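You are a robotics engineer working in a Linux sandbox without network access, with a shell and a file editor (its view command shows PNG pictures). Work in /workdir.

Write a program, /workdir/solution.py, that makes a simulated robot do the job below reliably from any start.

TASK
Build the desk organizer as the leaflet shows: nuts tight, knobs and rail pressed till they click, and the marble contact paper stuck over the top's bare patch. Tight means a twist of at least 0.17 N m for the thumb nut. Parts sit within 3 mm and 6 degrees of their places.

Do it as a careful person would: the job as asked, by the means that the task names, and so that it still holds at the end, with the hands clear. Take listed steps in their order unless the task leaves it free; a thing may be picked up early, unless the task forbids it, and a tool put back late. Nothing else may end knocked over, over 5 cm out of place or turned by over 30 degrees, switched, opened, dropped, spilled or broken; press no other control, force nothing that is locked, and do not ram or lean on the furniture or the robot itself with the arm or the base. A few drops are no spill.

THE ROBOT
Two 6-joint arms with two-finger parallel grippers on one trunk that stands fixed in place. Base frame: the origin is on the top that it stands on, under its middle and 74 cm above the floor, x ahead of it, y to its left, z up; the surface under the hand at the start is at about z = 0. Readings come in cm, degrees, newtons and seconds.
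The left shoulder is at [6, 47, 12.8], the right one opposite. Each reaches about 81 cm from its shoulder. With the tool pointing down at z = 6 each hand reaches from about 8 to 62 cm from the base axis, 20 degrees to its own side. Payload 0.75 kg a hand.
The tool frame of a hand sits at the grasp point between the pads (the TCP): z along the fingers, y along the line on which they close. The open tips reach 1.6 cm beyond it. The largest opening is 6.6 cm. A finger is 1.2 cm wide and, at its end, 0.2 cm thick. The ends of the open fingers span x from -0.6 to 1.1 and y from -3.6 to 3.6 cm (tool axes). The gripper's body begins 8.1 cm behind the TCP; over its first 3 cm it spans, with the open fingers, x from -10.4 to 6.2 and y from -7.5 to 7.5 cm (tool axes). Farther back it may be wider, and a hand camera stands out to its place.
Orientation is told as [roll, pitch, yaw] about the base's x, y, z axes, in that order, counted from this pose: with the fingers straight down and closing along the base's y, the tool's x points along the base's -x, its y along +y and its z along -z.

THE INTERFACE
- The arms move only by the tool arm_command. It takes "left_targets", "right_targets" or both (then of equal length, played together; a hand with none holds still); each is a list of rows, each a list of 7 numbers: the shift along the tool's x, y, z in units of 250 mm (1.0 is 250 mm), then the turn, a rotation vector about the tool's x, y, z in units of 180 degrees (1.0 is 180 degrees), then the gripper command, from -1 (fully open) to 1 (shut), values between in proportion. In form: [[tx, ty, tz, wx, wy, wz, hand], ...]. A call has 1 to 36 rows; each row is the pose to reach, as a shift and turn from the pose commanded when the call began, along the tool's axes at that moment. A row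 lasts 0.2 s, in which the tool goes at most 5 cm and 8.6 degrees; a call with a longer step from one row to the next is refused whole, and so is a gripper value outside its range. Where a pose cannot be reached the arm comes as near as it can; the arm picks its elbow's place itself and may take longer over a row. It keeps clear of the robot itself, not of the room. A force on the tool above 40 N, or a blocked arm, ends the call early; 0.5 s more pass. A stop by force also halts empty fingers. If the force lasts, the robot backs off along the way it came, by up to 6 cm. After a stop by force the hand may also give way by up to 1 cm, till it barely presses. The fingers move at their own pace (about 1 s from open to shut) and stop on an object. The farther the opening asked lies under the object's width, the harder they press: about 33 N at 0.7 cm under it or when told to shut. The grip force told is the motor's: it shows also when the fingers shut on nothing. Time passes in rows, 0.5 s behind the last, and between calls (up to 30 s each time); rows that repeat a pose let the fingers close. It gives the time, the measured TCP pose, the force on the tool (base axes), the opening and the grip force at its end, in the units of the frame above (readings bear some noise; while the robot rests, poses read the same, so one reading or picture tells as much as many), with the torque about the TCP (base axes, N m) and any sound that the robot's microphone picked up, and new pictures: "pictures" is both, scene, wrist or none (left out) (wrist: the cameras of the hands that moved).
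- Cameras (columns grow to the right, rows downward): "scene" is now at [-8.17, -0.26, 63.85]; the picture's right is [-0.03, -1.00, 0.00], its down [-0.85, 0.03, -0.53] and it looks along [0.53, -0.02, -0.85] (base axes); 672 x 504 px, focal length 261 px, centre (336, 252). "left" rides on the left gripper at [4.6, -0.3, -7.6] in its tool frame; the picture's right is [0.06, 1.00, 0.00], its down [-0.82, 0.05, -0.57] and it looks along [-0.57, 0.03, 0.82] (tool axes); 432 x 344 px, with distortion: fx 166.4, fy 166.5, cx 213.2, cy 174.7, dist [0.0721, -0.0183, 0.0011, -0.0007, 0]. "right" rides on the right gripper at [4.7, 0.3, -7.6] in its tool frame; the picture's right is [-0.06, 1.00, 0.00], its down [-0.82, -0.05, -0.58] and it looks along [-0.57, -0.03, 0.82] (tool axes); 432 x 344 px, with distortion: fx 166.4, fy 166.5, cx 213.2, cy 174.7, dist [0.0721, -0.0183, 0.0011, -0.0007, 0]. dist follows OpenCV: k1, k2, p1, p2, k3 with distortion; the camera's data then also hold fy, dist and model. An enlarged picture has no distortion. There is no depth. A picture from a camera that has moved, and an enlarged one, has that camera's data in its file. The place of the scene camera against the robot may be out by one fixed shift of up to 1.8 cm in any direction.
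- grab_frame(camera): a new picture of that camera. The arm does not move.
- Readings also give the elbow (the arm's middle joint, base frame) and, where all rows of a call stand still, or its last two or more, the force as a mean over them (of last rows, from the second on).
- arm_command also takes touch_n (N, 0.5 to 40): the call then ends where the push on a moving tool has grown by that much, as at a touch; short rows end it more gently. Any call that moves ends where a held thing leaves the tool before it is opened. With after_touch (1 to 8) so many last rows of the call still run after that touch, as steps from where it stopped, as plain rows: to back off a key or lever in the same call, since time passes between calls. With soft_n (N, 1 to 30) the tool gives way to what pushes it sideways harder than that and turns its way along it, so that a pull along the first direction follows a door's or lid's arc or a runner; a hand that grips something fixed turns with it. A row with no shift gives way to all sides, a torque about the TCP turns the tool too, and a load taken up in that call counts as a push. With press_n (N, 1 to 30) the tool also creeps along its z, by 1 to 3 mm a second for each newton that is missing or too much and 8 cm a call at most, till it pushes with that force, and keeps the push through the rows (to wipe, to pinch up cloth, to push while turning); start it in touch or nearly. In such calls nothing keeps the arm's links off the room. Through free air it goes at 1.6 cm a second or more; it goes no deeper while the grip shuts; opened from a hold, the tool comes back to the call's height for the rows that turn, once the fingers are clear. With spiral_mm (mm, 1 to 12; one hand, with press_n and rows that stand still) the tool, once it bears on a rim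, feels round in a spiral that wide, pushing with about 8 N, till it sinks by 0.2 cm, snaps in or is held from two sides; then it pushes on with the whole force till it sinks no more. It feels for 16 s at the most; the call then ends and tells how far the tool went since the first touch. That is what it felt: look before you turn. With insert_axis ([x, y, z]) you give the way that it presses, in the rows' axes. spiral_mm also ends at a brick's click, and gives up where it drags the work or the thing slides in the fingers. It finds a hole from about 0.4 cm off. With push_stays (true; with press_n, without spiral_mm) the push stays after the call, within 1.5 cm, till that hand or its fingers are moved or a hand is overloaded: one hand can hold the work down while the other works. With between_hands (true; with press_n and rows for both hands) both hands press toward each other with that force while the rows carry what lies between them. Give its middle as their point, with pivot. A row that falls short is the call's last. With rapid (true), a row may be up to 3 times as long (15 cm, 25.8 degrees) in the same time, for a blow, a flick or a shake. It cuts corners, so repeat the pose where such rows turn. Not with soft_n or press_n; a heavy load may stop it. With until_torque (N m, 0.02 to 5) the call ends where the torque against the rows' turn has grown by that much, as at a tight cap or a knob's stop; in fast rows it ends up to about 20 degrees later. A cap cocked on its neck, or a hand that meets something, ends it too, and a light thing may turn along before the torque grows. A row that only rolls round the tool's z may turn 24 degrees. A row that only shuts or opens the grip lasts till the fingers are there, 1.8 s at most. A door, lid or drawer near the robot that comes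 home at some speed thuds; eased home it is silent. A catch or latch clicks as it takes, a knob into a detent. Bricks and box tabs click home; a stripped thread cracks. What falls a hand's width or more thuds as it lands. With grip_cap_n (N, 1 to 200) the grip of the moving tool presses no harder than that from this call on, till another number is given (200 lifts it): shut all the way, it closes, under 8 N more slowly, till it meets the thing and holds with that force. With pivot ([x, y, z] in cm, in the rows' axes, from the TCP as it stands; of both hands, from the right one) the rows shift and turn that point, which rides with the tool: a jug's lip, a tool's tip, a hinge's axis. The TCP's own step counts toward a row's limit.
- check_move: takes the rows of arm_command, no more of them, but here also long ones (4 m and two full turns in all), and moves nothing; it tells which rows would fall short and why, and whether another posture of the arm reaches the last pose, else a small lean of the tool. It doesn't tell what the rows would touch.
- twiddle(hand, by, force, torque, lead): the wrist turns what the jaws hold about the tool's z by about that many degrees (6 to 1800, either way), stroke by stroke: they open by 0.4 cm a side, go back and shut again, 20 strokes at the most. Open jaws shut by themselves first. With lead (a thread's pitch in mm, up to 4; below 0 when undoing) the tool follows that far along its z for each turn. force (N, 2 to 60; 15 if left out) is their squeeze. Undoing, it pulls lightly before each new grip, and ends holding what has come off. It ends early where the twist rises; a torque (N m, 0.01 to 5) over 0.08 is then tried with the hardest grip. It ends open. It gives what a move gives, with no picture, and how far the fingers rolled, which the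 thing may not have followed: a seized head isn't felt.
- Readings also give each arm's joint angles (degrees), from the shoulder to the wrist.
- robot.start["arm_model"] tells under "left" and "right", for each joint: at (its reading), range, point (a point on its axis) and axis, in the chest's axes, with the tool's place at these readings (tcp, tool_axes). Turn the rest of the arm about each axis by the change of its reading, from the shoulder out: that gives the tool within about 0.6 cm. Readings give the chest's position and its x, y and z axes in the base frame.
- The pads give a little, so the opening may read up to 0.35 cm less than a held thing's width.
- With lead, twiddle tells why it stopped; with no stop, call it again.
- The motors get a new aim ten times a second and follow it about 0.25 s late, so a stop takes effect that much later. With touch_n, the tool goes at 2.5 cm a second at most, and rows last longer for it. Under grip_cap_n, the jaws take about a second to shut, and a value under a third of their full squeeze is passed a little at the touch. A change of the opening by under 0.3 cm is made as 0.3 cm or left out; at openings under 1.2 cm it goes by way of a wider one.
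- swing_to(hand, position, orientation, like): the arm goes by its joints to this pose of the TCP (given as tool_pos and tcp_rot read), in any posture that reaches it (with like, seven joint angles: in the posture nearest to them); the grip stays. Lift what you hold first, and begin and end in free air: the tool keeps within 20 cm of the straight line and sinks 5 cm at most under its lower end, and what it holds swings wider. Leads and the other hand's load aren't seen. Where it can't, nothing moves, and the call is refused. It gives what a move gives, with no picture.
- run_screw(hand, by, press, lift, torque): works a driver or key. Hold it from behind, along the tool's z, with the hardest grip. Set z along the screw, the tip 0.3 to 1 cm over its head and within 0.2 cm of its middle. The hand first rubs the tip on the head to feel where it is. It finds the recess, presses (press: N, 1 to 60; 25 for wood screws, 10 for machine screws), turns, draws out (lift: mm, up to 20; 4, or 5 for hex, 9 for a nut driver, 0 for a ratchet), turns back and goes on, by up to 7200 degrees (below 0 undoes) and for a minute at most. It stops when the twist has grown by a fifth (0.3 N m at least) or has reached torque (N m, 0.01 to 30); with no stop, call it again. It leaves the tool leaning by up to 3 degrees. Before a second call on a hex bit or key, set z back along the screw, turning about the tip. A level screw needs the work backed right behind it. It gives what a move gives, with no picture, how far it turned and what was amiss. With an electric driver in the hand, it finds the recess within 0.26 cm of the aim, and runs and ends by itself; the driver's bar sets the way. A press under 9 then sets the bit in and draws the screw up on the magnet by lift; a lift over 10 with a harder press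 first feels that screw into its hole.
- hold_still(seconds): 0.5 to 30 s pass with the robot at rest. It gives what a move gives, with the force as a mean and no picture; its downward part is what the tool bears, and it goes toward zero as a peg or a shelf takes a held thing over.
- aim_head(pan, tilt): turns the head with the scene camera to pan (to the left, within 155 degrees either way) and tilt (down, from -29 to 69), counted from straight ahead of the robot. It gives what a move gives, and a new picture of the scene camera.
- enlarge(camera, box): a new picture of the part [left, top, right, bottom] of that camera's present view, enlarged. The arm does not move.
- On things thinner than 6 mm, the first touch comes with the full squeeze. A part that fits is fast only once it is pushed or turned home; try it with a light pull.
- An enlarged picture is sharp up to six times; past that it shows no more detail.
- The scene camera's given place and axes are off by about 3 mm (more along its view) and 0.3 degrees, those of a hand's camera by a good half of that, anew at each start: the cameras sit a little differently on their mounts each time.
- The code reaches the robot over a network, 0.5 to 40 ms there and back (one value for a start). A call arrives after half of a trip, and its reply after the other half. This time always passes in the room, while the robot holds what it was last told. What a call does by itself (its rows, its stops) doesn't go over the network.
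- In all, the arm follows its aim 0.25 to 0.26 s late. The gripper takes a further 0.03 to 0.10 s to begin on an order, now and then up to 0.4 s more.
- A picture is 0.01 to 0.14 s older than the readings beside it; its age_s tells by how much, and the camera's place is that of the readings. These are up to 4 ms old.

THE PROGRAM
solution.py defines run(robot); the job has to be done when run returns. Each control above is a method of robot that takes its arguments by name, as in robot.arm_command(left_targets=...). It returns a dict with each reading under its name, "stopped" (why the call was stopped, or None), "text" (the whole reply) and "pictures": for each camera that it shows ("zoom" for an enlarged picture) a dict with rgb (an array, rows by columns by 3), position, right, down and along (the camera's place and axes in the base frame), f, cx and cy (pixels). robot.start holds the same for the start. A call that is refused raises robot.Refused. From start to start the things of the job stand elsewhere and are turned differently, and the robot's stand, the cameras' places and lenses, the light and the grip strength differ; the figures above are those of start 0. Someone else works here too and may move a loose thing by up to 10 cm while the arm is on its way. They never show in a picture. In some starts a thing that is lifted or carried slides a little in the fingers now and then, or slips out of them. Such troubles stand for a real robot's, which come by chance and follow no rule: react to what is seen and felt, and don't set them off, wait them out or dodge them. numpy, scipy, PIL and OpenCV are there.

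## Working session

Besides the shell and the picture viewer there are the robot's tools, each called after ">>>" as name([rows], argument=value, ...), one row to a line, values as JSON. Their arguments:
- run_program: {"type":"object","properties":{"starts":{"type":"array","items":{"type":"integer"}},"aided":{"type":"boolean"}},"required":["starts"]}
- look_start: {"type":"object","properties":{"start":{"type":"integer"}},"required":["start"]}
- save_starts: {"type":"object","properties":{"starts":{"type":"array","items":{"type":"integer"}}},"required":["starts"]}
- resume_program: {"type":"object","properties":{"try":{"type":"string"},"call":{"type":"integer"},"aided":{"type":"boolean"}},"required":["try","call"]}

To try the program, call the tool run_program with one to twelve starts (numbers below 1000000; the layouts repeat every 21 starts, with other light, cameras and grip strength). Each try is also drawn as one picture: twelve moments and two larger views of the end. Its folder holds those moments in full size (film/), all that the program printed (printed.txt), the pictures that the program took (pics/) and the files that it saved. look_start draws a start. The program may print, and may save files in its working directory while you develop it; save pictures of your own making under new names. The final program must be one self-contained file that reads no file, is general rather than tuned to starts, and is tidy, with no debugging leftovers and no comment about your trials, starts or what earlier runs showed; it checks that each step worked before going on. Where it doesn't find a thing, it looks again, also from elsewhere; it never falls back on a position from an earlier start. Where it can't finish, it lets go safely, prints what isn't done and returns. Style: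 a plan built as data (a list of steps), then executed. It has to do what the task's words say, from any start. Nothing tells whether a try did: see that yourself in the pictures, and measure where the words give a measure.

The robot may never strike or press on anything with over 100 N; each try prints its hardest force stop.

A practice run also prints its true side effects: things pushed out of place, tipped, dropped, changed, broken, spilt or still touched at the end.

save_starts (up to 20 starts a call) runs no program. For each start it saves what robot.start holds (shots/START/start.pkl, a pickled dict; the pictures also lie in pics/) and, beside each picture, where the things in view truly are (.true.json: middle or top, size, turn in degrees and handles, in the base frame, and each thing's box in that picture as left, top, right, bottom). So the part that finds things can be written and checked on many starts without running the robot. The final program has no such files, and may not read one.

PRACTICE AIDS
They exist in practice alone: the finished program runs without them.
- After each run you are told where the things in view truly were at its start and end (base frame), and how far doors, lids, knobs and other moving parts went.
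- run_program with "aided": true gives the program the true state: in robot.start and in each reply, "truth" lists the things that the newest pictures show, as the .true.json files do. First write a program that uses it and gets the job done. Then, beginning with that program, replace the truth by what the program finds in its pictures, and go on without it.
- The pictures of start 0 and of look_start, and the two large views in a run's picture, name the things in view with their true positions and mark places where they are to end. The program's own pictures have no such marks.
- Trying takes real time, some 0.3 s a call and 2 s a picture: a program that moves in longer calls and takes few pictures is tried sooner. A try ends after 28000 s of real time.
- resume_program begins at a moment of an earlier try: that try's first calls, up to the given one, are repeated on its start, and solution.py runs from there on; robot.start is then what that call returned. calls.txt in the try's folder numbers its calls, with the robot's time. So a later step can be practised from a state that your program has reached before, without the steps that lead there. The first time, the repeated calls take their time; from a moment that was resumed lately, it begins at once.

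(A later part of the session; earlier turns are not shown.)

```bash
cd /workdir; cat src/f_plan.py src/g_skills.py
```

```text
from e_shop import *


# ----------------------------------------------------------------------------
# Ways to hold each part, and the choice among them.
# ----------------------------------------------------------------------------

@dataclass(eq=False)
class Hold:
    """The tool's pose in a part's frame, the part's width there, and how far the fingers open for it."""
    tool: np.ndarray
    width: float
    opening: float
    cost: float


def fan(point, inward, closing, width, play, leans, cost=0.0):
    """Holds with the pads at a point of a part, leaning about the line on which they close."""
    return [Hold(frame(point, rotation(lean * closing) @ inward, side * closing) @ pose(-PAD), width,
                 min(width + play, OPEN), cost + (lean / 45) ** 2) for lean in leans for side in (-1, 1)]


def spins(count):
    return [turn(EZ, 360 * k / count) for k in range(count)]


def touches(point, way, leans):
    """Shut fingers with their tips on a point of a part, which they are to push along way."""
    holds = []
    for lean, spin, roll in itertools.product(leans, spins(12), spins(4)):
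        T = frame(point, way, np.roll(way, 1)) @ spin @ turn(EY, lean) @ roll
        reach = 0.45 * abs(way @ T[:3, 0]) + 0.2 * abs(way @ T[:3, 1])
        holds.append(Hold(pose(-reach * way) @ T @ pose(-TIP), 0.0, 0.0, (lean / 45) ** 2))
    return holds


LEANS = range(-60, 61, 15)
PAPER_PITCH = 18
WALL_LEAN = 18
HOLDS = {
    "base": fan([MIDDLE + STUD_X, 0, 2.8], -EZ, EX, 0.6, 2.0, [0]),
    "upright": [h for x in (-2.5, 0, 2.5) for h in fan([x, 0, 1.5], -EZ, EY, 0.8, 1.4, LEANS, 0.5 * abs(x))],
    "back": [h for x in (-4, 0, 4) for h in fan([x, 0, 1.8], -EZ, EY, 0.4, 0.9, LEANS, 0.1 * abs(x))],
    "top": [h for x in (-4, 0, 4) for h in fan([x, 4.6, 0], -EY, EZ, 0.8, 0.8, LEANS, 0.1 * abs(x))],
    "nut": [Hold(frame([0, 0, 2.2], -EZ, EY), 2.5, 3.8, 0.0)] + fan([0, 0, 1.55], -EZ, EY, 2.5, 1.5, (15, 30, 45, 60), 0.5),
    "paper": [Hold(shift(x, -2.8) @ turn(EZ, yaw) @ turn(EX, -PAPER_PITCH) @ h.tool, 0.3, 1.4, 0.3 * abs(x) + (yaw / 45) ** 2)
              for x in (-3, 0, 3) for yaw in LEANS for h in fan([0, 0, 0], EY, EZ, 0, 0, [0])],
    "rail": [h for x in (-4, 0, 4) for h in fan([x, 0, 3.8], -EZ, EY, 0.6, 1.6, LEANS, 0.2 * abs(x))]
    + [h for x in (-4, 0, 4) for k in (-1, 1) for lean in LEANS
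       for h in fan([x, k * (0.8 * np.cos(np.radians(lean)) + 0.5 * np.sin(np.radians(abs(lean))) - 0.35), 3.8],
                    -k * EY, EZ, 0.6, 1.6, [lean], 1 + 0.2 * abs(x))],
    "drawer": fan([0, 0, 4.2], -EZ, EY, 4.7, 1.8, LEANS) + fan([0, 1.3, 4.4], -EY, EZ, 0.9, 1.2, range(-45, 46, 15))
    + [h for x in (-3.3, 3.3) for h in fan([x, 0.8, 1.0], -EY, EX, 0.4, 1.4, (20, 30, 40), 1.5)],
    "knob": fan([0, 0, 2.15], -EZ, EY, 1.8, 1.5, (0, 15, 30, 45, 55)),
    "tall cup": fan([0, 0, 7.6], -EZ, EY, 4.4, 1.2, range(0, 61, 15)),
    "short cup": fan([0, 0, 3.3], -EZ, EY, 4.4, 1.2, range(0, 61, 15)),
}
ALIKE = {kind: spins(24 if kind in ROUND else 2 if kind in ("upright", "back", "rail") else 1) for kind in SHAPES}
UP = [shift(z=1.5), shift(z=3.5)]


def page(angle, height=0.0):
    """The paper turned up about its far edge."""
    return shift(z=height) @ turn_about(PAPER_EDGE, EX, -angle)


# Where, counted from its seat, a part is let go, and the moves by which it comes there.
ENTRIES = {
    **dict.fromkeys(("upright", "back"), (spins(1), [shift(z=2) @ turn_about(-2.8 * EZ, EX, -WALL_LEAN), shift(z=3.5)])),
    "top": ([shift(z=1.2) @ turn(EX, 11)], UP),
    "paper": ([shift(z=1.8)], [page(20, 1), page(40, 1), page(60, 1), page(85, 2)]),
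    "drawer": ([shift(0, 0.15, 3.9), shift(0, 0.15, 6.2)], [shift(z=3.5), shift(z=7.5)]),
}


@dataclass(eq=False)
class Site:
    """Poses in which a part may be taken or left, the best first, and the moves by which it goes from there."""
    places: list
    way: list = field(default_factory=lambda: UP)
    holds: list = None
    beside: bool = False


def seat_site(kind, place):
    offsets, way = ENTRIES.get(kind, (spins(1), UP))
    return Site([place @ offset for offset in offsets], [place @ move @ inv(place) for move in way],
                HOLDS[kind][:1 if kind == "nut" else None])


@dataclass(eq=False)
class Stop:
    """An arm with a part at the place where it takes or leaves it, and the loose parts that are in its way."""
    arm: Arm
    hold: Hold
    place: np.ndarray
    spin: np.ndarray
    way: list
    q: np.ndarray
    cost: float
    blockers: list = None

    @property
    def tool(self):
        return self.place @ self.hold.tool

    def shadow(self):
        """Boxes over the part of the desk that lies under the hand."""
        return [(pose(apply(self.tool, [0, 0, -z])), np.array([8.0, 8.0, 40.0])) for z in (2, 10, 18, 26)]


def strain(arm, q):
    """How awkward a posture is: near a limit, stretched out, with a straight or twisted wrist."""
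    return (max(1 - arm.kin.slack(q) / 25, 0) + max(2.5 - q[2] / 20, 0) + max(2.5 - abs(q[4]) / 10, 0)
            + (q[3] / 130) ** 2 + (q[5] / 250) ** 2 + 0.5 * (q[4] < 0))


def best_stop(desk, arm, part, hold, site, limit):
    """The easiest way for an arm to have a part in this hold at a site, or None if all cost more than limit."""
    stops = [Stop(arm, hold, place @ spin, spin, site.way, q, strain(arm, q) + rank / len(site.places))
             for rank, place in enumerate(site.places) for spin in (ALIKE[part.kind] if hold.width else spins(1))
             for q in arm.postures(place @ spin @ hold.tool)]
    best = None
    for stop in sorted(stops, key=lambda stop: stop.cost):
        if stop.cost >= limit:
            break
        path = [stop.q]
        for T in [stop.tool @ shift(z=-3)] + [move @ stop.tool for move in stop.way]:
            path.append(None if path[-1] is None else arm.solve(T, path[-1], 60))
        if path[-1] is None:
            continue
        stop.cost += 5 * ramp(min(q[2] for q in path), 36, 22) ** 2
        rooms = {}
        load = part.bulk(inv(hold.tool)) if part.seat is None and gap(stop.place, part.pose)[0] > 0.1 else None
        for piece in (path[:1], path[1:]):
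            found = list(desk.clearances(arm, piece, hold.opening, None, [part], site.beside).items())
            if load is not None:
                fixed = [other for other in desk.parts if other is part or other.seat is not None or other.kind not in SMALL]
                found += [(other, room - 1) for other, room in desk.clearances(arm, piece, hold.opening, load, fixed, False).items() if other]
            for other, room in found:
                rooms[other] = min(room, rooms.get(other, room))
            stop.blockers = [other for other, room in rooms.items() if room < 0.1]
            if not set(stop.blockers) <= set(desk.loose(*SMALL)):
                break
        else:
            stop.cost += 2 * ramp(min(room for room in rooms.values() if room >= 0.1), 0.9, 0.1) + 4 * len(stop.blockers)
            if stop.cost < limit:
                best, limit = stop, stop.cost - 0.15
    return best


def all_stops(desk, part, site, arms, leeway):
    """The best stop for each arm and hold, as far as it comes within leeway of the very best."""
    stops, limit = [], 18.0
    for hold, arm in itertools.product(sorted(site.holds or HOLDS[part.kind], key=lambda hold: hold.cost), arms):
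        stop = hold.cost < limit and best_stop(desk, arm, part, hold, site, limit - hold.cost)
        if stop:
            stop.cost += hold.cost
            stops.append(stop)
            limit = min(limit, stop.cost + leeway)
    return sorted(stops, key=lambda stop: stop.cost)


def free_spots(desk, part, near, count, avoid=()):
    """Sites on the bare desk where a part can be put down, those first that are nearest to all the points near."""
    spots = SPOTS + EZ
    places, halves = (np.array(column) for column in zip(*desk.blocks(part), *desk.fixtures, *avoid))
    rooms = np.array([distances(spot[None], places, halves).min() for spot in spots]) - np.ptp(BULK[part.kind], axis=0).min() / 2
    costs = np.max([norm(spots[:, :2] - point[:2], axis=1) for point in near], axis=0) + 10 * ramp(rooms, 8, 1)
    turns = [spin @ stance for stance in STANCES.get(part.kind, spins(1)) for spin in spins(1 if part.kind in ROUND else 18)]
    sites, open_ = [], rooms > 1.5
    while open_.any() and len(sites) < count:
        spot = spots[np.argmin(np.where(open_, costs, np.inf))]
        free = [T for T in shift(*spot[:2]) @ turns if distances(part.bulk(T), places, halves).min() > 1.2]
        sites += [Site(free)] if free else []
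        open_ &= norm(spots - spot, axis=1) > (4 + len(sites) / 3 if free else 2)
    return sites


def direct_leg(desk, part, takes, end):
    """The cost of the best way from one of the takes straight to the end, and its two stops."""
    best = (25.0, None, None)
    for take in takes:
        leave = take.hold in end.holds and best_stop(desk, take.arm, part, take.hold, end, best[0] - take.cost - 0.15)
        if leave:
            best = (take.cost + leave.cost, take, leave)
    return best


def best_leg(desk, part, end):
    """The cost of taking a part to the end, the first two stops of that route, and whether they are all."""
    takes = all_stops(desk, part, Site([part.pose]), desk.arms, 9.0)
    best = (*direct_leg(desk, part, takes, end), True)
    leaves = all_stops(desk, part, end, desk.arms, 2.5) if best[0] > 4 and part.kind in (*SMALL, "base") else []
    for take, leave in sorted(itertools.product(takes, leaves), key=lambda pair: pair[0].cost + pair[1].cost)[:12]:
        cost = take.cost + leave.cost + 3.0
        if cost + 1.0 < best[0]:
            near = [stop.arm.kin.shoulder * [1, 0.25, 0] + 8 * EX for stop in (take, leave)]
            for spot in free_spots(desk, part, near, 7):
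                down = best_stop(desk, take.arm, part, take.hold, spot, min(best[0] - cost - 0.5, 4))
                again = down and best_stop(desk, leave.arm, part, leave.hold, spot, min(best[0] - cost - 0.5, 4))
                for place in spot.places if again else ():
                    again = best_stop(desk, leave.arm, part, leave.hold, Site([place]), min(best[0] - cost - 0.3, 4))
                    down = again and best_stop(desk, take.arm, part, take.hold, Site([place]), min(best[0] - cost - again.cost, 4))
                    if down:
                        best = (cost + down.cost + again.cost, take, down, False)
    return best
from f_plan import *


# ----------------------------------------------------------------------------
# Taking parts up, carrying them, and lining them up with their seats.
# ----------------------------------------------------------------------------

def approach(desk, stop, T, opening=None):
    """Travels to a pose in free air next to a stop; the hand returns there if anything goes wrong."""
    path = stop.arm.follow([T], stop.q)
    if path is None:
        raise Trouble(f"the {stop.arm.name} arm does not reach that far")
    desk.travel(stop.arm, path[-1], opening, rest=1)
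    stop.arm.exit = T


def retire(desk, arm):
    if np.abs(arm.q - Arm.REST).max() > 5:
        desk.travel(arm, Arm.REST)


def pick(desk, part, stop):
    arm, hold = stop.arm, stop.hold
    desk.put(part, stop.place)
    retire(desk, arm.partner)
    approach(desk, stop, stop.tool @ shift(z=-8 if part is desk.base else -3.5), min(hold.opening + 1.5, OPEN))
    if not desk.measure([desk.look(part.corners(), eye, 1.5) for eye in (arm, None)], {part: 1.0}):
        raise Trouble(f"the {part.kind} is not where it was")
    T = part.pose @ hold.tool
    arm.opening = hold.opening
    arm.move(T @ shift(z=-3), T, speed=6)
    arm.settle(T, PAD, tolerance(T[:3, 2], 0.08, 0.15, 0.7), 2)
    width = arm.grip(0.0)
    note('  gripped', part.kind, width, twist_of(inv(T) @ arm.tool))
    if abs(width - hold.width + 0.1) > 0.3:
        arm.grip(hold.opening)
        raise Trouble(f"the fingers missed the {part.kind}")
    part.grasp = twist(twist_of(inv(arm.tool) @ T) * [1, 0, 1, 0, 1, 0]) @ inv(hold.tool)
    droop = {"paper": PAPER_PITCH * np.sign(hold.tool[2, 1]), "base": -2.6 * hold.tool[1, 0]}.get(part.kind, 0)
    part.grasp = turn_about(PAD, EX, droop) @ part.grasp
    part.seat, arm.held, arm.hold, arm.exit = None, part, hold, lifted(T, 7 if part is desk.base else 3.5)
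    arm.move(arm.exit, speed=6)


def let_go(arm):
    arm.held = arm.exit = None
    arm.grip(arm.hold.opening)
    arm.back_off(8 if arm.hold in HOLDS["base"] else 3)


def set_down(desk, part, stop):
    arm = stop.arm
    approach(desk, stop, lifted(stop.tool, 7 if part is desk.base else 4))
    if not desk.measure([desk.look(part.corners(), eye, 1.5) for eye in (arm, None)], {part: 1.3}):
        raise Trouble(f"the {part.kind} is not in the hand")
    T = stop.place @ inv(part.grasp)
    arm.settle(lifted(T, 2), PAD, tolerance(EZ, 0.5, 0.5, 2), 2)
    arm.settle(lifted(T, 0.3), PAD, tolerance(EZ, 0.2, 0.1, 0.7), 3)
    arm.nudge(PAD, [-0.45 * EZ], tolerance(EZ, 0.03, 0.1, 0.7))
    let_go(arm)
    desk.put(part, stop.place)


def work_space(place):
    """The box round the base, at this pose, that is to stay free of loose parts."""
    return place @ shift(y=-6), np.array([17.0, 15.0, 30.0])


def park(desk, part, avoid):
    """Puts a part, held or not, on a free spot outside these boxes."""
    arm = desk.holder(part)
    takes = [] if arm else [take for take in all_stops(desk, part, Site([part.pose]), desk.arms, 4) if not take.blockers]
    for spot, take in itertools.product(free_spots(desk, part, [part.pose[:3, 3]], 20, avoid), takes[:10] or [None]):
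        down = (take or arm) and best_stop(desk, take.arm if take else arm, part, (take or arm).hold, spot, 5.0)
        if down and not down.blockers:
            note('park', part.kind, part.pose[:2, 3], down.place[:2, 3])
            if take:
                pick(desk, part, take)
            return set_down(desk, part, down)
    raise Trouble(f"the {part.kind} cannot be put out of the way")


def fetch(desk, kind, site):
    """Gets a loose part of this kind into a hold in which it can be left at the site. Gives the part and that stop."""
    avoid = [work_space(site.places[0] if kind == "base" else desk.base.pose)]
    for arm in desk.arms:
        if arm.held:
            fits = arm.held.kind == kind and arm.hold in site.holds
            leave = fits and best_stop(desk, arm, arm.held, arm.hold, site, 9.0)
            if leave and not leave.blockers:
                return arm.held, leave
            park(desk, arm.held, avoid)
    for _ in range(8):
        legs = [(*best_leg(desk, part, site), part) for part in desk.loose(kind)]
        cost, take, leave, direct, part = min(legs, key=lambda leg: leg[0], default=[None] * 5)
        if take is None:
            raise Trouble(f"no {kind} is in sight and within reach")
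        note('leg', kind, direct, take.arm.name, cost, take.hold.cost, take.q, leave.q, [p.kind for p in take.blockers + leave.blockers])
        if take.blockers or leave.blockers:
            avoid += [box for stop in (take, leave) if stop.blockers for box in stop.shadow()]
            park(desk, (take.blockers + leave.blockers)[0], avoid)
            continue
        pick(desk, part, take)
        if direct:
            return part, leave
        set_down(desk, part, leave)
    raise Trouble(f"the {kind} cannot be brought into a good hold")


def reach_for(desk, part, holds, way=(), arms=None, lead=np.eye(4)):
    """Brings an empty hand next to the easiest of these holds on a seated part, and gives that stop."""
    stops = all_stops(desk, part, Site([part.pose], list(way), holds, beside=bool(arms)), arms or desk.arms, 0.0)
    if not stops:
        raise Trouble(f"the {part.kind} is out of reach")
    stop = stops[0]
    note('reach', part.kind, stop.arm.name, stop.cost, stop.q, [p.kind for p in stop.blockers])
    if not arms:
        for blocker in stop.blockers:
            park(desk, blocker, [work_space(desk.base.pose), *stop.shadow()])
        retire(desk, stop.arm.partner)
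    approach(desk, stop, lead @ stop.tool @ shift(z=-3), stop.hold.opening)
    return stop


def press(arm, point, way, forces):
    """Pushes harder and harder till a snap is heard. Tells whether it was."""
    arm.heard = ""
    for force in forces:
        reply = arm.push(point, force * way)
        note('  press', force, arm.tool[:3, 3], reply[arm.name + '_contact_force'], arm.heard)
        if "snap" in arm.heard or "click" in arm.heard:
            return True
    return False


def check_seat(desk, part, place, most=0.28):
    """Raises Trouble unless the part, as it was last seen, is at this pose."""
    distance, tilt = gap(place, part.pose)[0], angle_between(place[:3, 2], part.pose[:3, 2])
    note('  sits', part.kind, twist_of(inv(place) @ part.pose))
    if distance > most or tilt > 5.5:
        raise Trouble(f"the {part.kind} sits {10 * distance:.0f} mm and {tilt:.0f} degrees off its place")


class Fitting:
    """A part that is fetched and held before its seat on a host. Offsets count in the seat's axes."""

    def __init__(self, desk, kind, host, seat):
        site = seat_site(kind, host.pose @ seat)
        self.part, self.stop = fetch(desk, kind, site)
        self.desk, self.host, self.arm, self.seat = desk, host, self.stop.arm, seat @ self.stop.spin
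        self.helper, self.eyes = self.arm.partner, [self.arm, None]
        retire(desk, self.helper)
        approach(desk, self.stop, site.way[-1] @ self.stop.tool)

    @property
    def place(self):
        return self.host.pose @ self.seat

    def tool(self, offset=np.eye(4)):
        return self.place @ offset @ inv(self.part.grasp)

    def offset(self, point=(0, 0, 0)):
        return apply(inv(self.place) @ self.part.pose, point) - point

    def watch(self, points, side):
        """Lets the other hand look on as well, if it can."""
        self.focus = apply(self.place, points)
        if self.desk.watch(self.helper, self.focus, side):
            self.eyes[1] = self.helper

    def look(self, doubt=0.3, border=3.5):
        views = [self.desk.look(self.focus, eye, border) for eye in self.eyes]
        for doubt in (doubt, 1.0, 2.0):
            hosts = {self.host: 0.5 * doubt} if self.host.kind == "drawer" else {}
            if self.desk.measure(views, {self.desk.base: 0.5 * doubt, **hosts, self.part: doubt}):
                return note('  seen', twist_of(inv(self.place) @ self.part.pose))
        raise Trouble(f"the {self.part.kind} or its seat is not to be seen")

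    def line_up(self, offset, across, angle=0.6, point=(0, 0, 0)):
        T = self.tool(offset)
        if gap(T, self.arm.tool)[0] > 0.35:
            self.arm.move(T, speed=5)
        self.arm.settle(T, apply(self.part.grasp, point), tolerance(self.place[:3, 2], across, 0.1, angle))
        note('  lined', twist_of(inv(self.place @ offset) @ self.part.pose))

    def hover(self, height, across=0.035, angle=0.6, border=3.5):
        """Holds the part that high over its seat, lined up by eye."""
        self.arm.move(self.tool(shift(z=height + 0.8)), rest=1)
        self.watch(self.part.corners(shift(z=height)), self.place[:3, 0] if self.part.kind == "rail" else self.arm.tool[:3, 1])
        for doubt in (1.3, 0.3):
            self.look(doubt, border)
            self.line_up(shift(z=height), across, angle)

    def feel_in(self, rim, depth, wiggle=0.0):
        """Lowers the part along its z onto the rim of its hole and circles there till it has sunk by depth."""
        axes, tip = self.place[:3, :3], self.part.grasp[:3, 3]
        weights = tolerance(axes[:, 2], 0.03, 0.1, 0.3 if wiggle else 2.0)
        self.arm.nudge(tip, [axes[:, 2] * (rim - 0.5 - self.offset()[2])], weights)
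        for radius in (0.2, 0.3, 0.4, 0.5):
            note('  feel', self.offset())
            if self.offset()[2] < rim - depth:
                break
            home = -self.offset() * [1, 1, 0] - 0.1 * EZ
            angles = np.radians(np.arange(0, 361, 45))
            circle = [np.append(axes @ (home + radius * np.array([np.cos(a), np.sin(a), 0])),
                                wiggle * np.sin(2 * a) * axes[:, 2]) for a in angles]
            self.arm.nudge(tip, circle + [axes @ home], weights)
        note('  felt', self.offset())
        if self.offset()[2] > rim - depth:
            raise Trouble(f"the {self.part.kind} did not find its way in")

    def release(self, offset=np.eye(4)):
        """Notes that the part now rests on the organizer, this far from its seat."""
        self.arm.held = None
        self.part.seat = inv(self.desk.base.pose) @ self.place @ offset
        self.desk.set_base(self.desk.base.pose)

    def let_go(self, offset=np.eye(4)):
        self.release(offset)
        let_go(self.arm)
```

```bash
cd /workdir; cat src/h_steps.py; cat dev/boot.py dev/devrun.py; cat solution.py; cat notes.sh
```

```text
from g_skills import *


# ----------------------------------------------------------------------------
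# The steps of the leaflet.
# ----------------------------------------------------------------------------

def best_base_pose(desk):
    """Where the base had best stand so that the arms can bring every part to it."""
    model = copy.copy(desk)
    model.base, roof = Part("base", desk.base.pose), Part("top", np.eye(4), TOP_SEAT)
    model.parts = furniture = desk.of_kind("rack", "stand", "block")
    places, halves = zip(*model.blocks(), *desk.fixtures)
    jobs = [(step, part, all_stops(model, part, Site([part.pose]), desk.arms, 9.0))
            for step in PLAN if step.skill in (fit_wall, fit_top, lay_paper, fit_rail) for part in desk.of_kind(step.kind)[:1]]

    def guess(T):
        room = distances(desk.base.corners(T), places, halves).min()
        return norm([(T[0, 3] - 30) / 5, (T[1, 3] - 1) / 8]) + 2 * ramp(room, 2.5, 0) ** 2 + 30 * (room < 0.7)

    def trial(T):
        model.parts = [*furniture, model.base, roof]
        model.set_base(T)
        knobs = [all_stops(model, Part("knob", np.eye(4)), seat_site("knob", T @ step.seat), desk.arms, 0.0)
                 for step in PLAN if step.skill is fit_knob]
        costs = [stops[0].cost if stops else 25 for stops in knobs]
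        for step, part, takes in jobs:
            model.parts = [*furniture, model.base] + [roof] * (step.kind not in PANELS)
            costs.append(min(direct_leg(model, part, takes, seat_site(step.kind, T @ step.seat))[0], 9 if step.kind == "rail" else 25))
        note('trial', T[:2, 3], yaw_of(T), np.array(costs))
        return sum(costs) + (0 if T is desk.base.pose else 4 + guess(T) / 2 + abs(yaw_of(T) + 90) / 20)

    options = [(trial(desk.base.pose) + 20 * (abs(wrap(yaw_of(desk.base.pose) + 70)) > 45), desk.base.pose)]
    for yaw in (-90, -75, -60, -45) if options[0][0] > 16 else ():
        T = min((flat_pose(x, y, yaw) for x in range(18, 35) for y in range(-12, 9)), key=guess)
        options.append((trial(T), T))
    return min(options, key=lambda option: option[0])[1]


def set_out_base(desk, kind, _seat):
    target = best_base_pose(desk)
    if target is not desk.base.pose:
        set_down(desk, *fetch(desk, kind, seat_site(kind, target)))
    for arm in desk.arms:
        retire(desk, arm)
    if not desk.measure([desk.look(desk.base.corners(), border=2)], {desk.base: 1.5}):
        raise Trouble("the base is not where it was put")


def fit_wall(desk, kind, seat):
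    """Dips one corner into the slot, draws it against the slot's side and then its end, and lowers the other corner."""
    job = Fitting(desk, kind, desk.base, seat)
    arm, half = job.arm, SHAPES[kind].boxes[0][1]
    signs = np.array([-1 if apply(job.stop.hold.tool, PAD)[0] > 0.5 else 1, np.sign(job.stop.spin[1, 1]), 1])
    corner = half * signs * [1, 1, -1]

    def tipped(x, y, z, lean, dip):
        return (pose(signs * [x, y, z + SLOT_DEPTH]) @ turn_about(corner, EY, signs[0] * dip)
                @ turn_about(corner, EX, -signs[1] * lean))

    dip, inset = 4, -0.3 if kind == "upright" else -0.2
    arm.move(job.tool(tipped(-0.45, inset, 1.5, WALL_LEAN, dip)), rest=1)
    job.watch(job.part.corners(shift(z=0.8)), job.place[:3, 1])
    for beyond in (0.3, 0.45, 0.2, 0.35):
        slide = beyond + (0.2 if kind == "upright" else 0.6)
        for doubt, height in ((1.3, 0.5), (0.3, 0.2)):
            job.look(doubt)
            job.line_up(tipped(-0.45, inset, height, WALL_LEAN, dip), 0.08, point=corner)
        way = [(-0.45, inset, -0.3, WALL_LEAN, dip)] + [(-0.45, beyond, -0.5, WALL_LEAN, dip)] * 2 + [(-0.45, 0.15, -0.6, 1, dip)]
        way += [(slide, 0, -0.5, 0, dip), (slide, 0, -0.6, 0, 2), (0.6 * slide, 0, -0.8, 0, 0), (0.1, 0, -0.95, 0, 0)]
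        way += [(0.1, 0, -0.7, -0.8 * (kind == "back"), 0)]
        for point in way:
            arm.move(job.tool(tipped(*point)), speed=2)
            note('    way', point, (job.offset(corner) - SLOT_DEPTH * EZ) * signs)
        job.look(0.6)
        note('  down', job.offset(corner) * signs, job.offset(corner * [-1, 1, 1]) * signs)
        if max(job.offset(corner * [k, 1, 1])[2] for k in (-1, 1)) < 0.3:
            return job.let_go()
        TRUTH(desk, kind)
        arm.move(lifted(arm.tool, 1.5), job.tool(tipped(-0.45, inset, 1.0, WALL_LEAN, dip)), rest=1, speed=4)
    raise Trouble(f"the {kind} does not go into its slot")


def dab(desk, top, spots, depth=0.4):
    """Presses the shut fingertips on these spots of the top, one after the other."""
    middle = np.append(np.mean(spots, axis=0), 0.4)
    moves = [pose(top.pose[:3, :3] @ (np.append(spot, 0.4) - middle)) for spot in spots]
    stop = reach_for(desk, top, touches(middle, -EZ, (0, 12, 24)), [lifted(move, 1) for move in moves[::3]])
    desk.measure([desk.look(top.corners(), eye) for eye in (stop.arm, None)], {desk.base: 0.6} | ({top: 0.5} if top.seat[2, 3] > ROOF - 0.2 else {}))
    stop.arm.move(*(lifted(move @ top.pose @ stop.hold.tool, height) for move in moves
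                    for height in (0.6, 0.6, -depth, -depth, 0.6)), stop.arm.exit, speed=9, rest=1)
    return [desk.look(top.corners(), eye) for eye in (stop.arm, None)]


def fit_top(desk, kind, seat):
    """Threads the top onto the studs, front edge down, and lets it slide off the fingers."""
    job = Fitting(desk, kind, desk.base, seat)
    job.arm.move(job.tool(shift(z=3.0) @ turn(EX, 8)), rest=1)
    job.watch(job.part.corners(shift(z=1.1)), EZ)
    job.eyes = [job.helper, None] if job.helper in job.eyes else [None]
    for doubt in (1.3, 0.3):
        job.look(doubt)
        job.line_up(shift(z=2.1) @ turn(EX, 8), 0.05, 0.3)
    job.arm.move(job.tool(shift(z=1.45) @ turn(EX, 8)), job.tool(shift(z=1.15) @ turn(EX, 10)), speed=2)
    job.let_go(shift(z=0.4))


def seat_top(desk, kind, seat):
    top = desk.seated(kind, seat)
    TRUTH(desk, kind)
    views = dab(desk, top, [(0, 2), (-5, 0), (5, 0)], 0.5 + (top.seat - seat)[2, 3])
    desk.put(top, desk.base.pose @ seat)
    if not desk.measure(views, {desk.base: 0.4, top: 0.4}):
        raise Trouble("the top does not lie on the studs")
    check_seat(desk, top, desk.base.pose @ seat)


def true_back(desk, kind, seat):
    """The back panel leans in its slot till the nuts clamp it: a fingertip stands it upright."""
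    back = desk.seated(kind, seat)
    desk.put(back, desk.base.pose @ seat)
    outward = desk.base.pose[:3, 1]
    stop = reach_for(desk, back, [hold for x in (-5, 0, 5) for hold in touches([x, 0.2, 0.7], -EY, (45, 55, 65))], [pose(2 * outward)], lead=pose(outward))
    arm = stop.arm
    arm.move(pose(1.5 * outward) @ stop.tool, rest=1)
    desk.measure([desk.look(desk.base.corners(), eye) for eye in (arm, None)], {desk.base: 0.6})
    SNAP(desk, back.corners(), [arm], 'back')
    T = pose(-0.08 * outward) @ back.pose @ stop.hold.tool
    arm.move(pose(0.3 * outward) @ T, speed=2)
    arm.settle(T, TIP, tolerance(outward, 0.3, 0.04, 2), 3)
    arm.move(pose(1.5 * outward) @ T, arm.exit, speed=5)


def wind(desk, arm, strokes):
    """Turns the nut between the fingers clockwise, stroke by stroke. Tells whether it came up tight."""
    middle = arm.tool
    try:
        for _ in range(strokes):
            arm.grip(HOLDS["nut"][0].opening)
            arm.roll(-160 - arm.kin.sense * arm.q[5])
            arm.settle(frame(middle[:3, 3], -EZ, arm.tool[:3, 1]), np.zeros(3), tolerance(EZ, 0.12, 0.15, 1.5), 2)
            if arm.grip(0.0, grip_cap_n=15) < 2:
                raise Trouble("the fingers missed the nut")
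            middle = lifted(middle, -0.07)
            for _ in range(4):
                reply = arm.roll(80, 14, until_torque=0.25)
                if reply["stopped"] or abs(reply[arm.name + '_torque'][2]) > 0.36:
                    note('  roll', arm.name, arm.q[5], reply[arm.name + '_torque'], reply[arm.name + '_grasp_force'], arm.tool[:3, 3], arm.heard, reply['stopped'])
                    TRUTH(desk, 'nut', 'top')
                    return True
        return False
    finally:
        arm.grip(arm.opening, grip_cap_n=200)


def start_nut(desk, kind, seat):
    """Sets a nut on its stud and runs it most of the way down; one nut tightened alone would lever the top up."""
    job = Fitting(desk, kind, desk.base, seat)
    job.hover(STUD_TOP - ROOF + 0.2, border=5)
    job.feel_in(STUD_TOP - ROOF, 0.3)
    job.release(shift(z=0.2))
    wind(desk, job.arm, 4)
    job.let_go(shift(z=0.2))
    job.look(0.4, 5)
    check_seat(desk, job.part, job.place, 0.45)


def tighten_nuts(desk, kind, _seat):
    """Each hand takes a nut, and holds the organizer by it while the other one turns."""
    nuts = sorted(desk.of_kind(kind), key=lambda nut: -nut.pose[1, 3])
    for arm in desk.arms:
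        retire(desk, arm)
    for arm, nut in zip(desk.arms, nuts):
        desk.put(nut, pose(nut.pose[:3, 3]))
        stop = reach_for(desk, nut, HOLDS[kind][:1], arms=[arm])
        desk.measure([desk.look(nut.corners(), eye, 5) for eye in (arm, None)], {desk.base: 0.5, nut: 0.5})
        T = frame(nut.pose[:3, 3] + 2.2 * EZ, -EZ, stop.tool[:3, 1])
        arm.move(T, speed=4)
        arm.settle(T, np.zeros(3), tolerance(EZ, 0.06, 0.1, 1.0))
        arm.grip(0.0)
    for arm in desk.arms * 2:
        start = arm.q[5]
        if not wind(desk, arm, 6):
            raise Trouble("a nut does not come up tight")
        arm.grip(HOLDS[kind][0].opening)
        arm.roll(arm.kin.sense * (start - arm.q[5]))
        arm.grip(0.0)
    for arm in desk.arms:
        arm.hold = HOLDS[kind][0]
        let_go(arm)


def lay_paper(desk, kind, seat):
    """Lets the sheet hang, sets its far edge down beyond the patch, and lays it over that edge like a page."""
    job = Fitting(desk, kind, desk.of_kind("top")[0], inv(TOP_SEAT) @ seat)
    arm = job.arm
    arm.move(job.tool(page(85, 1.5)), rest=2)
    job.watch(job.part.corners(page(85, 0.5)), job.place[:3, 1])
    job.eyes = [job.helper, None] if job.helper in job.eyes else [None]
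    for doubt in (1.2, 0.4):
        job.look(doubt)
        job.line_up(page(85, 0.5), 0.05, 0.3, PAPER_EDGE)
    flat = job.place @ arm.hold.tool
    bend = twist_of(inv(job.tool()) @ flat)
    for angles in ((85, 75), (60, 45), (30, 20, 12, 8)):
        arm.move(*(job.tool(page(angle)) @ twist(bend * ramp(angle, 45, 8) * (1 - 8 / PAPER_PITCH)) for angle in angles), speed=4)
        SNAP(desk, job.focus, [arm, job.helper], 'lay')
        TRUTH(desk, kind)
    job.release()
    arm.exit = None
    arm.opening = 0.7
    arm.move(lifted(arm.tool, 0.3), rest=3)
    arm.move(pose(-3.5 * unit(arm.tool[:3, 2] * [1, 1, 0])) @ arm.tool, speed=4)
    job.focus = job.part.corners()
    job.look(0.6)


def smooth_paper(desk, kind, seat):
    """Dabs the sheet down all over, from the middle outwards."""
    paper, top = desk.of_kind(kind)[0], desk.of_kind("top")[0]
    spots = [(x, PATCH_Y + y) for x in (0, 1.7, 3.4, 5.1, 6.8, -1.7, -3.4, -5.1, -6.8) for y in (3, 1, -1, -3)]
    desk.measure(dab(desk, top, spots), {desk.base: 0.4, paper: 0.6})
    check_seat(desk, paper, top.pose @ inv(TOP_SEAT) @ seat)


def fit_rail(desk, kind, seat):
    job = Fitting(desk, kind, desk.of_kind("top")[0], inv(TOP_SEAT) @ seat)
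    job.hover(PEG + 0.2, angle=0.25)
    job.feel_in(PEG, 0.22, wiggle=0.6)
    press(job.arm, PAD, -EZ, (8, 14, 20))
    job.arm.settle(job.arm.tool, PAD, np.eye(6))
    job.look()
    job.let_go(inv(job.place) @ job.part.pose)


def fit_drawer(desk, kind, seat):
    """Steers one back corner into the bay, then the other, and slides the drawer in as far as the fingers allow."""
    job = Fitting(desk, kind, desk.base, seat)
    arm, corner = job.arm, np.array([3.5, 0, -4.85])
    arm.move(job.tool(shift(0, 0.5, 11.2)), rest=1)
    job.watch(job.part.corners(shift(z=8)), EZ)
    job.look(0.8)

    def steered(x, z, yaw):
        return shift(x, 0.3, z) @ turn_about(corner, EY, yaw)

    job.line_up(steered(-0.2, 10.1, 5), 0.06, point=corner)
    job.look()
    way = [(-0.2, 9.3, 5)] * 2 + [(0.15, 9.3, 5)] * 2 + [(0.15, 8.3, 4), (0.05, 7.3, 0)]
    end = (inv(job.place) @ job.stop.place)[2, 3]
    arm.move(*(job.tool(steered(*point)) for point in way), speed=2.5)
    job.look(0.4)
    if job.offset()[2] > 8.2:
        raise Trouble("the drawer caught on its bay")
    arm.move(job.tool(shift(0, 0.15, end)), speed=4)
    job.let_go(shift(z=job.offset()[2]))


def shut_drawer(desk, kind, seat):
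    """Pushes with the fingertips: upright while the drawer is far out, then slanting to get under the top's edge."""
    drawer, outward = desk.seated(kind, seat), -desk.base.pose[:3, 1]
    for height, leans, stages in ((1.2, (70, 85), (2.0,)), (-1.3, (40, 50, 60), (0.5, 0.0, -0.15, -0.4))):
        out = gap(drawer.seat, seat)[0]
        if out < stages[-1] + 1 and len(stages) == 1:
            continue
        way = [pose((max(stages[-1], 0) - out) * outward), pose(outward)]
        stop = reach_for(desk, drawer, touches([0, height, 4.85], -EZ, leans), way, lead=pose(outward))
        arm = stop.arm
        arm.move(pose(outward) @ stop.tool)
        for short in stages:
            desk.measure([desk.look(drawer.corners(), eye, 6) for eye in (arm, None)], {desk.base: 0.5, drawer: 0.7})
            note('  drawer out', twist_of(inv(seat) @ drawer.seat))
            if (inv(seat) @ drawer.seat)[2, 3] < 0.15:
                break
            T = desk.base.pose @ seat @ shift(z=short) @ stop.hold.tool
            arm.move(T, T, pose(outward) @ T, speed=3)
            desk.put(drawer, desk.base.pose @ seat @ shift(z=max(short, 0) + 0.1))
        arm.move(arm.tool @ shift(z=-3))
    check_seat(desk, drawer, desk.base.pose @ seat, 0.5)


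def fit_knob(desk, kind, seat):
    """Presses a knob into a drawer while the other hand holds the organizer down."""
    drawer, top = desk.seated("drawer", seat), desk.of_kind("top")[0]
    job = Fitting(desk, kind, drawer, shift(z=4.85 - PEG))
    job.hover(PEG + 0.25, angle=1.0)
    stop = reach_for(desk, top, touches([seat[0, 3] - MIDDLE, 0.5, 0.4], -EZ, (0, 15, 30)), arms=[job.helper])
    job.helper.move(lifted(stop.tool, -0.1), speed=3)
    job.helper.push(TIP, -22 * EZ)
    job.eyes = [job.arm, None, job.helper]
    job.look()
    job.line_up(shift(z=PEG + 0.2), 0.035, 1.0)
    job.feel_in(PEG, 0.2)
    snapped = press(job.arm, job.part.grasp[:3, 3], -job.place[:3, 2], (5, 8, 11, 14, 17))
    job.arm.push(job.part.grasp[:3, 3], 0 * EZ)
    job.look()
    if not snapped:
        raise Trouble("the knob did not click")
    job.let_go()
    job.helper.move(job.helper.exit)


def fit_cup(desk, kind, seat):
    job = Fitting(desk, kind, desk.base, seat)
    job.hover(DECK - seat[2, 3] + 0.2)
    job.feel_in(DECK - seat[2, 3], 0.25)
    job.let_go()
    job.look()
    check_seat(desk, job.part, job.place)


# ----------------------------------------------------------------------------
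# The plan, and its execution.
# ----------------------------------------------------------------------------

@dataclass
class Step:
    name: str
    skill: object
    kind: str
    seat: np.ndarray = None


def build_plan():
    sides = (("left", -1), ("right", 1))
    back, paper, rail = shift(MIDDLE, 4.9, 3.8), shift(MIDDLE, PATCH_Y, ROOF), shift(MIDDLE, RAIL_Y, ROOF - PEG)
    bays = [(side, shift(MIDDLE + 4 * k, -0.2, DECK + 2.35) @ turn(EX, 90)) for side, k in sides]
    return [
        Step("set out the base", set_out_base, "base"),
        *(Step(f"fit the {side} upright", fit_wall, "upright", flat_pose(MIDDLE + 8 * k, -0.4, -90 if k < 0 else 90, 3.8))
          for side, k in (("left", -1), ("middle", 0), ("right", 1))),
        Step("fit the back panel", fit_wall, "back", back),
        Step("lay the top on", fit_top, "top", TOP_SEAT),
        Step("press the top down", seat_top, "top", TOP_SEAT),
        *(Step(f"start the {side} nut", start_nut, "nut", shift(MIDDLE + k * STUD_X, 0, ROOF)) for side, k in sides),
        Step("tighten the nuts", tighten_nuts, "nut"),
        Step("lay the paper over the patch", lay_paper, "paper", paper),
        Step("press the paper down", smooth_paper, "paper", paper),
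        Step("press the rail in", fit_rail, "rail", rail),
        *(Step(f"{verb} the {side} drawer in", skill, "drawer", bay)
          for side, bay in bays for verb, skill in (("slide", fit_drawer), ("push", shut_drawer))),
        *(Step(f"press the {side} knob in", fit_knob, "knob", bay @ shift(z=4.85 - PEG)) for side, bay in bays),
        Step("set the tall cup in", fit_cup, "tall cup", shift(12.5, 2.9, 1.0)),
        Step("set the short cup in", fit_cup, "short cup", shift(12.5, -2.9, 1.0)),
    ]


PLAN = build_plan()


def withdraw(desk):
    """Takes both hands out of the work, with whatever they still hold."""
    for arm in desk.arms:
        if arm.held and arm.width < arm.hold.width - 0.35:
            arm.held = None
        if not arm.held and arm.width > 0.2:
            arm.grip(min(arm.width + 1.2, OPEN))
        if arm.exit is not None:
            with contextlib.suppress(Trouble):
                arm.move(arm.exit, speed=4)
    for arm in sorted(desk.arms, key=lambda arm: -arm.tool[2, 3]) * 2:
        with contextlib.suppress(Trouble):
            retire(desk, arm)


def SNAP(*_):
    pass


TRUTH = SNAP
import sys,pickle,os,time,traceback
sys.path.insert(0,'/workdir/dev')
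from util import *
import e_shop
START=int(os.getcwd().split('start')[-1].split('_')[0]) if 'start' in os.getcwd() else -1
KIND={'organizer base':'base','short upright':'upright','back panel':'back','top panel':'top','little drawer':'drawer','tall cup':'tall cup','short cup':'short cup','marble contact paper':'paper','thumb nut':'nut','drawer knob':'knob','brass rail':'rail'}
class Proxy:
    def __init__(s,robot,n=0):
        s.r=robot;s.start=robot.start;s.Refused=robot.Refused;s.n=n;s.truth=robot.start.get('truth');s.f=open('log.txt','a');s.t=0
    def __getattr__(s,name):
        def call(**k):
            brief={a:(len(b) if 'targets' in a else np.round(b,1).tolist() if isinstance(b,list) else b) for a,b in k.items()}
            try: r=getattr(s.r,name)(**k)
            except s.Refused as e:
                s.f.write(f'   REFUSED {name} {brief} {e}\n');s.f.flush();raise
            s.n+=1;s.last=r;s.t=r.get('time_s',s.t)
            if r.get('truth'): s.truth=r['truth']
            extra=[l for l in r['text'].splitlines() if not l.startswith(('left_','right_','chest','head pan','time_s')) and 'pics/' not in l] if name!='enlarge' else ''
            s.f.write(f"{s.n} t{s.t} {name} {brief} {r['stopped'] or ''} {' | '.join(extra)[:400]}\n");s.f.flush()
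            return r
        return call
def from_truth(desk,truth):
    for t in truth:
        k=KIND.get(t['name'])
        if not k: continue
        x,y,z=t['centre'];yaw=t['yaw'];foot=t['foot_top_z'][0]
        P=flat_pose(x,y,yaw,z if k in('upright','back','top','paper') else 4.85 if k=='drawer' else foot)
        if k=='rail' and t['tilt']>45: P=flat_pose(x,y,yaw)@STANCES['rail'][0]
        if k=='top': desk.parts.append(Part('rack',flat_pose(x,y,yaw)));P=P@turn(EX,90)
        if k=='paper': desk.parts.append(Part('stand',P@shift(0,1.7,-6)))
        desk.parts.append(Part(k,P))
        if k=='base': desk.base=desk.parts[-1]
def save(desk,name):
    r=desk.robot
    for o in (desk,*desk.arms): o.robot=None
    pickle.dump((r.n,desk),open(name+'.pkl','wb'))
    for o in (desk,*desk.arms): o.robot=r
    print('saved',name,'call',r.n,'t',r.t)
def load(robot,fn):
    n,desk=pickle.load(open(fn,'rb'));r=Proxy(robot,n)
    desk.left.partner,desk.right.partner=desk.right,desk.left
    if not hasattr(desk,'greys'): desk.greys={'scene':[],'left':[],'right':[]}
    for a in desk.arms:
        if a.hold is not None:
            for hs in HOLDS.values():
                for h in hs:
                    if np.allclose(h.tool,a.hold.tool) and h.width==a.hold.width: a.hold=h
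    for o in (desk,*desk.arms): o.robot=r
    return desk
def boot(robot,cached=True):
    robot=Proxy(robot);desk=Desk(robot)
    for a in desk.arms: a.swing(Arm.REST)
    desk.scene=robot.aim_head(pan=0,tilt=55)['pictures']['scene']
    if not os.path.exists(f'/workdir/cache/tiles{START}.pkl'):
        tiles=[desk.look(np.array([[x+a,y+b,z] for a in (0,dx) for b in (0,dy) for z in (0,5)])) for x,dx,ys,dy in ((-5,38,(-50,-22,6),32),(28,42,(-62,-28,6),42)) for y in ys]
        for o in (desk,*desk.arms): o.robot=None
        pickle.dump((desk,tiles,robot.truth),open(f'/workdir/cache/tiles{START}.pkl','wb'))
        for o in (desk,*desk.arms): o.robot=robot
    from_truth(desk,robot.truth)
    fn=f'/workdir/cache/cal{START}.pkl'
    if cached and os.path.exists(fn):
        desk.left.errors,desk.right.errors,desk.scene_errors=pickle.load(open(fn,'rb'))
        for a in desk.arms: a.tool=a.tool_at(a.q)
    else:
        keep=[p.pose.copy() for p in desk.parts]
        desk.calibrate()
        print('base',desk.base.pose[:2,3],yaw_of(desk.base.pose),'true',keep[0][:2,3],yaw_of(keep[0]))
        for p,k in zip(desk.parts[1:],keep[1:]): p.pose=k
        pickle.dump((desk.left.errors,desk.right.errors,desk.scene_errors),open(fn,'wb'))
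    return desk
def truth(desk,*kinds,rel=True):
    tr=desk.robot.grab_frame(camera='scene')['truth']
    B=[t for t in tr if t['name']=='organizer base'];B=flat_pose(*B[0]['centre'][:2],B[0]['yaw']) if B and rel else np.eye(4)
    for t in tr:
        if KIND.get(t['name']) in kinds: print('  TRUE',KIND[t['name']],np.round(apply(inv(B),t['centre']),2),'yaw',round(wrap(t['yaw']-yaw_of(B))),'tilt',t['tilt'],t['foot_top_z'])
COUNT=[0]
def show(ss,x):
    os.makedirs('fits',exist_ok=True)
    vs=[]
    for s in ss:
        if not any(s.view is v for v in vs): vs.append(s.view)
    for v in vs:
        COUNT[0]+=1;cv2.imwrite(f'fits/{COUNT[0]:03d}.jpg',label(draw([s for s in ss if s.view is v],x,1.5 if v.size[0]<500 else 1),str(COUNT[0])))
e_shop.SHOW=show
def record(desk,views,doubts):
    os.makedirs('rec',exist_ok=True);r=desk.robot
    for o in (desk,*desk.arms): o.robot=None
    keep=desk.scene,desk.lenses;desk.scene=desk.lenses=None
    for v in views: v._log=None
    pickle.dump((desk,views,doubts),open(f'rec/{COUNT[0]+1:03d}.pkl','wb'))
    desk.scene,desk.lenses=keep
    for o in (desk,*desk.arms): o.robot=r
    note('  [fit %d call %d]'%(COUNT[0]+1,r.n))
e_shop.RECORD=record
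import builtins
def quiet(*words):
    with open('notes.txt','a') as f: print(*(np.round(w,2) if isinstance(w,(np.ndarray,float)) else w for w in words),file=f)
if START>=0:
    for m in list(sys.modules.values()):
        if getattr(m,'note',None) is e_shop.note and m is not e_shop: m.note=quiet
    e_shop.note=note=quiet
def snap(desk,pts,eyes,name,border=2):
    os.makedirs('snap',exist_ok=True)
    for e in eyes:
        v=desk.look(pts,e,border);COUNT[0]+=1
        cv2.imwrite(f'snap/{COUNT[0]:03d}_{name}.png',v.rgb[...,::-1]);pickle.dump(v,open(f'snap/{COUNT[0]:03d}_{name}.pkl','wb'))
def show_truth(desk,*kinds,rel=True):
    import io,contextlib
    b=io.StringIO()
    with contextlib.redirect_stdout(b): truth(desk,*kinds,rel=rel)
    note(b.getvalue().rstrip())
from boot import *
import h_steps,g_skills
h_steps.SNAP=snap;h_steps.TRUTH=show_truth
BLOCK={0:(235,99,0),1:(245,89,0),2:(240,120,0),3:(245,124,0),4:(255,132,0),5:(255,98,0),6:(244,69,0),7:(224,112,8),8:(224,132,4),9:(224,152,2),10:(228,128,-30),11:(225,90,0),12:(245,102,-14),13:(194,156,0),14:(212,94,8),15:(235,124,3),16:(238,97,0),17:(231,123,0),18:(251,65,0),19:(234,104,0)}
def dev_run(robot,resume=None,first=0,last=99,skip=(),stop=True):
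    if resume: desk=load(robot,resume)
    else:
        s0=robot.start['pictures']['scene']
        desk=boot(robot)
        v=View(s0,camera_pose(s0));u=BLOCK[START%21];p=v.on_level(np.array([u[0]+90,u[1]+110.]),1.8)
        desk.parts.append(Part('block',flat_pose(p[0],p[1],-90+u[2])))
        b=desk.parts[-1];desk.measure([desk.look(b.corners(),border=3)],{b:2.5})
    desk.fixtures.append((shift(87,0,58),[20,100,50]))
    for k,step in enumerate(h_steps.PLAN):
        if k<first or k>last or k in skip: continue
        import io,contextlib
        with contextlib.redirect_stdout(io.StringIO()): save(desk,f's{k}')
        e_shop.note(f'#### {k} {step.name} call {desk.robot.n} t {desk.robot.t}')
        for attempt in range(2):
            try:
                step.skill(desk,step.kind,step.seat);ok=True;break
            except Exception as e:
                ok=False
                print(k,step.name,'FAILED',repr(e)[:150],'call',desk.robot.n);e_shop.note(traceback.format_exc(limit=-3))
                snap(desk,desk.base.corners(),[None],f'fail{k}',6)
                show_truth(desk,step.kind)
                if stop: return
                if attempt==0 and stop is None: withdraw(desk);break
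                withdraw(desk)
        show_truth(desk,step.kind,rel=step.kind!='base')
    save(desk,'end')
import sys;sys.path.insert(0,'/workdir/dev')
from devrun import *
def run(robot):
    dev_run(robot,f'/workdir/runs/018_start{START}/s8.pkl',8)
# notes.sh FROM TO RUN...
a=$1;b=$2;shift;shift
for d in "$@"; do echo == $d; awk -v a=$a -v b=$b 'BEGIN{k=a} /^####/{k=$2} k>=a&&k<=b' runs/$d/notes.txt | grep -vE '^cal|^errors|\[fit|^(left|right)_|^chest|^head|  measure|^ *~|^ *\^|^$|Traceback|devrun|step.skill|raise Tr' | sed 's/  */ /g;s/\[ /[/g;s/ \]/]/g;s/\b0\./\./g' | cut -c1-170; done
```

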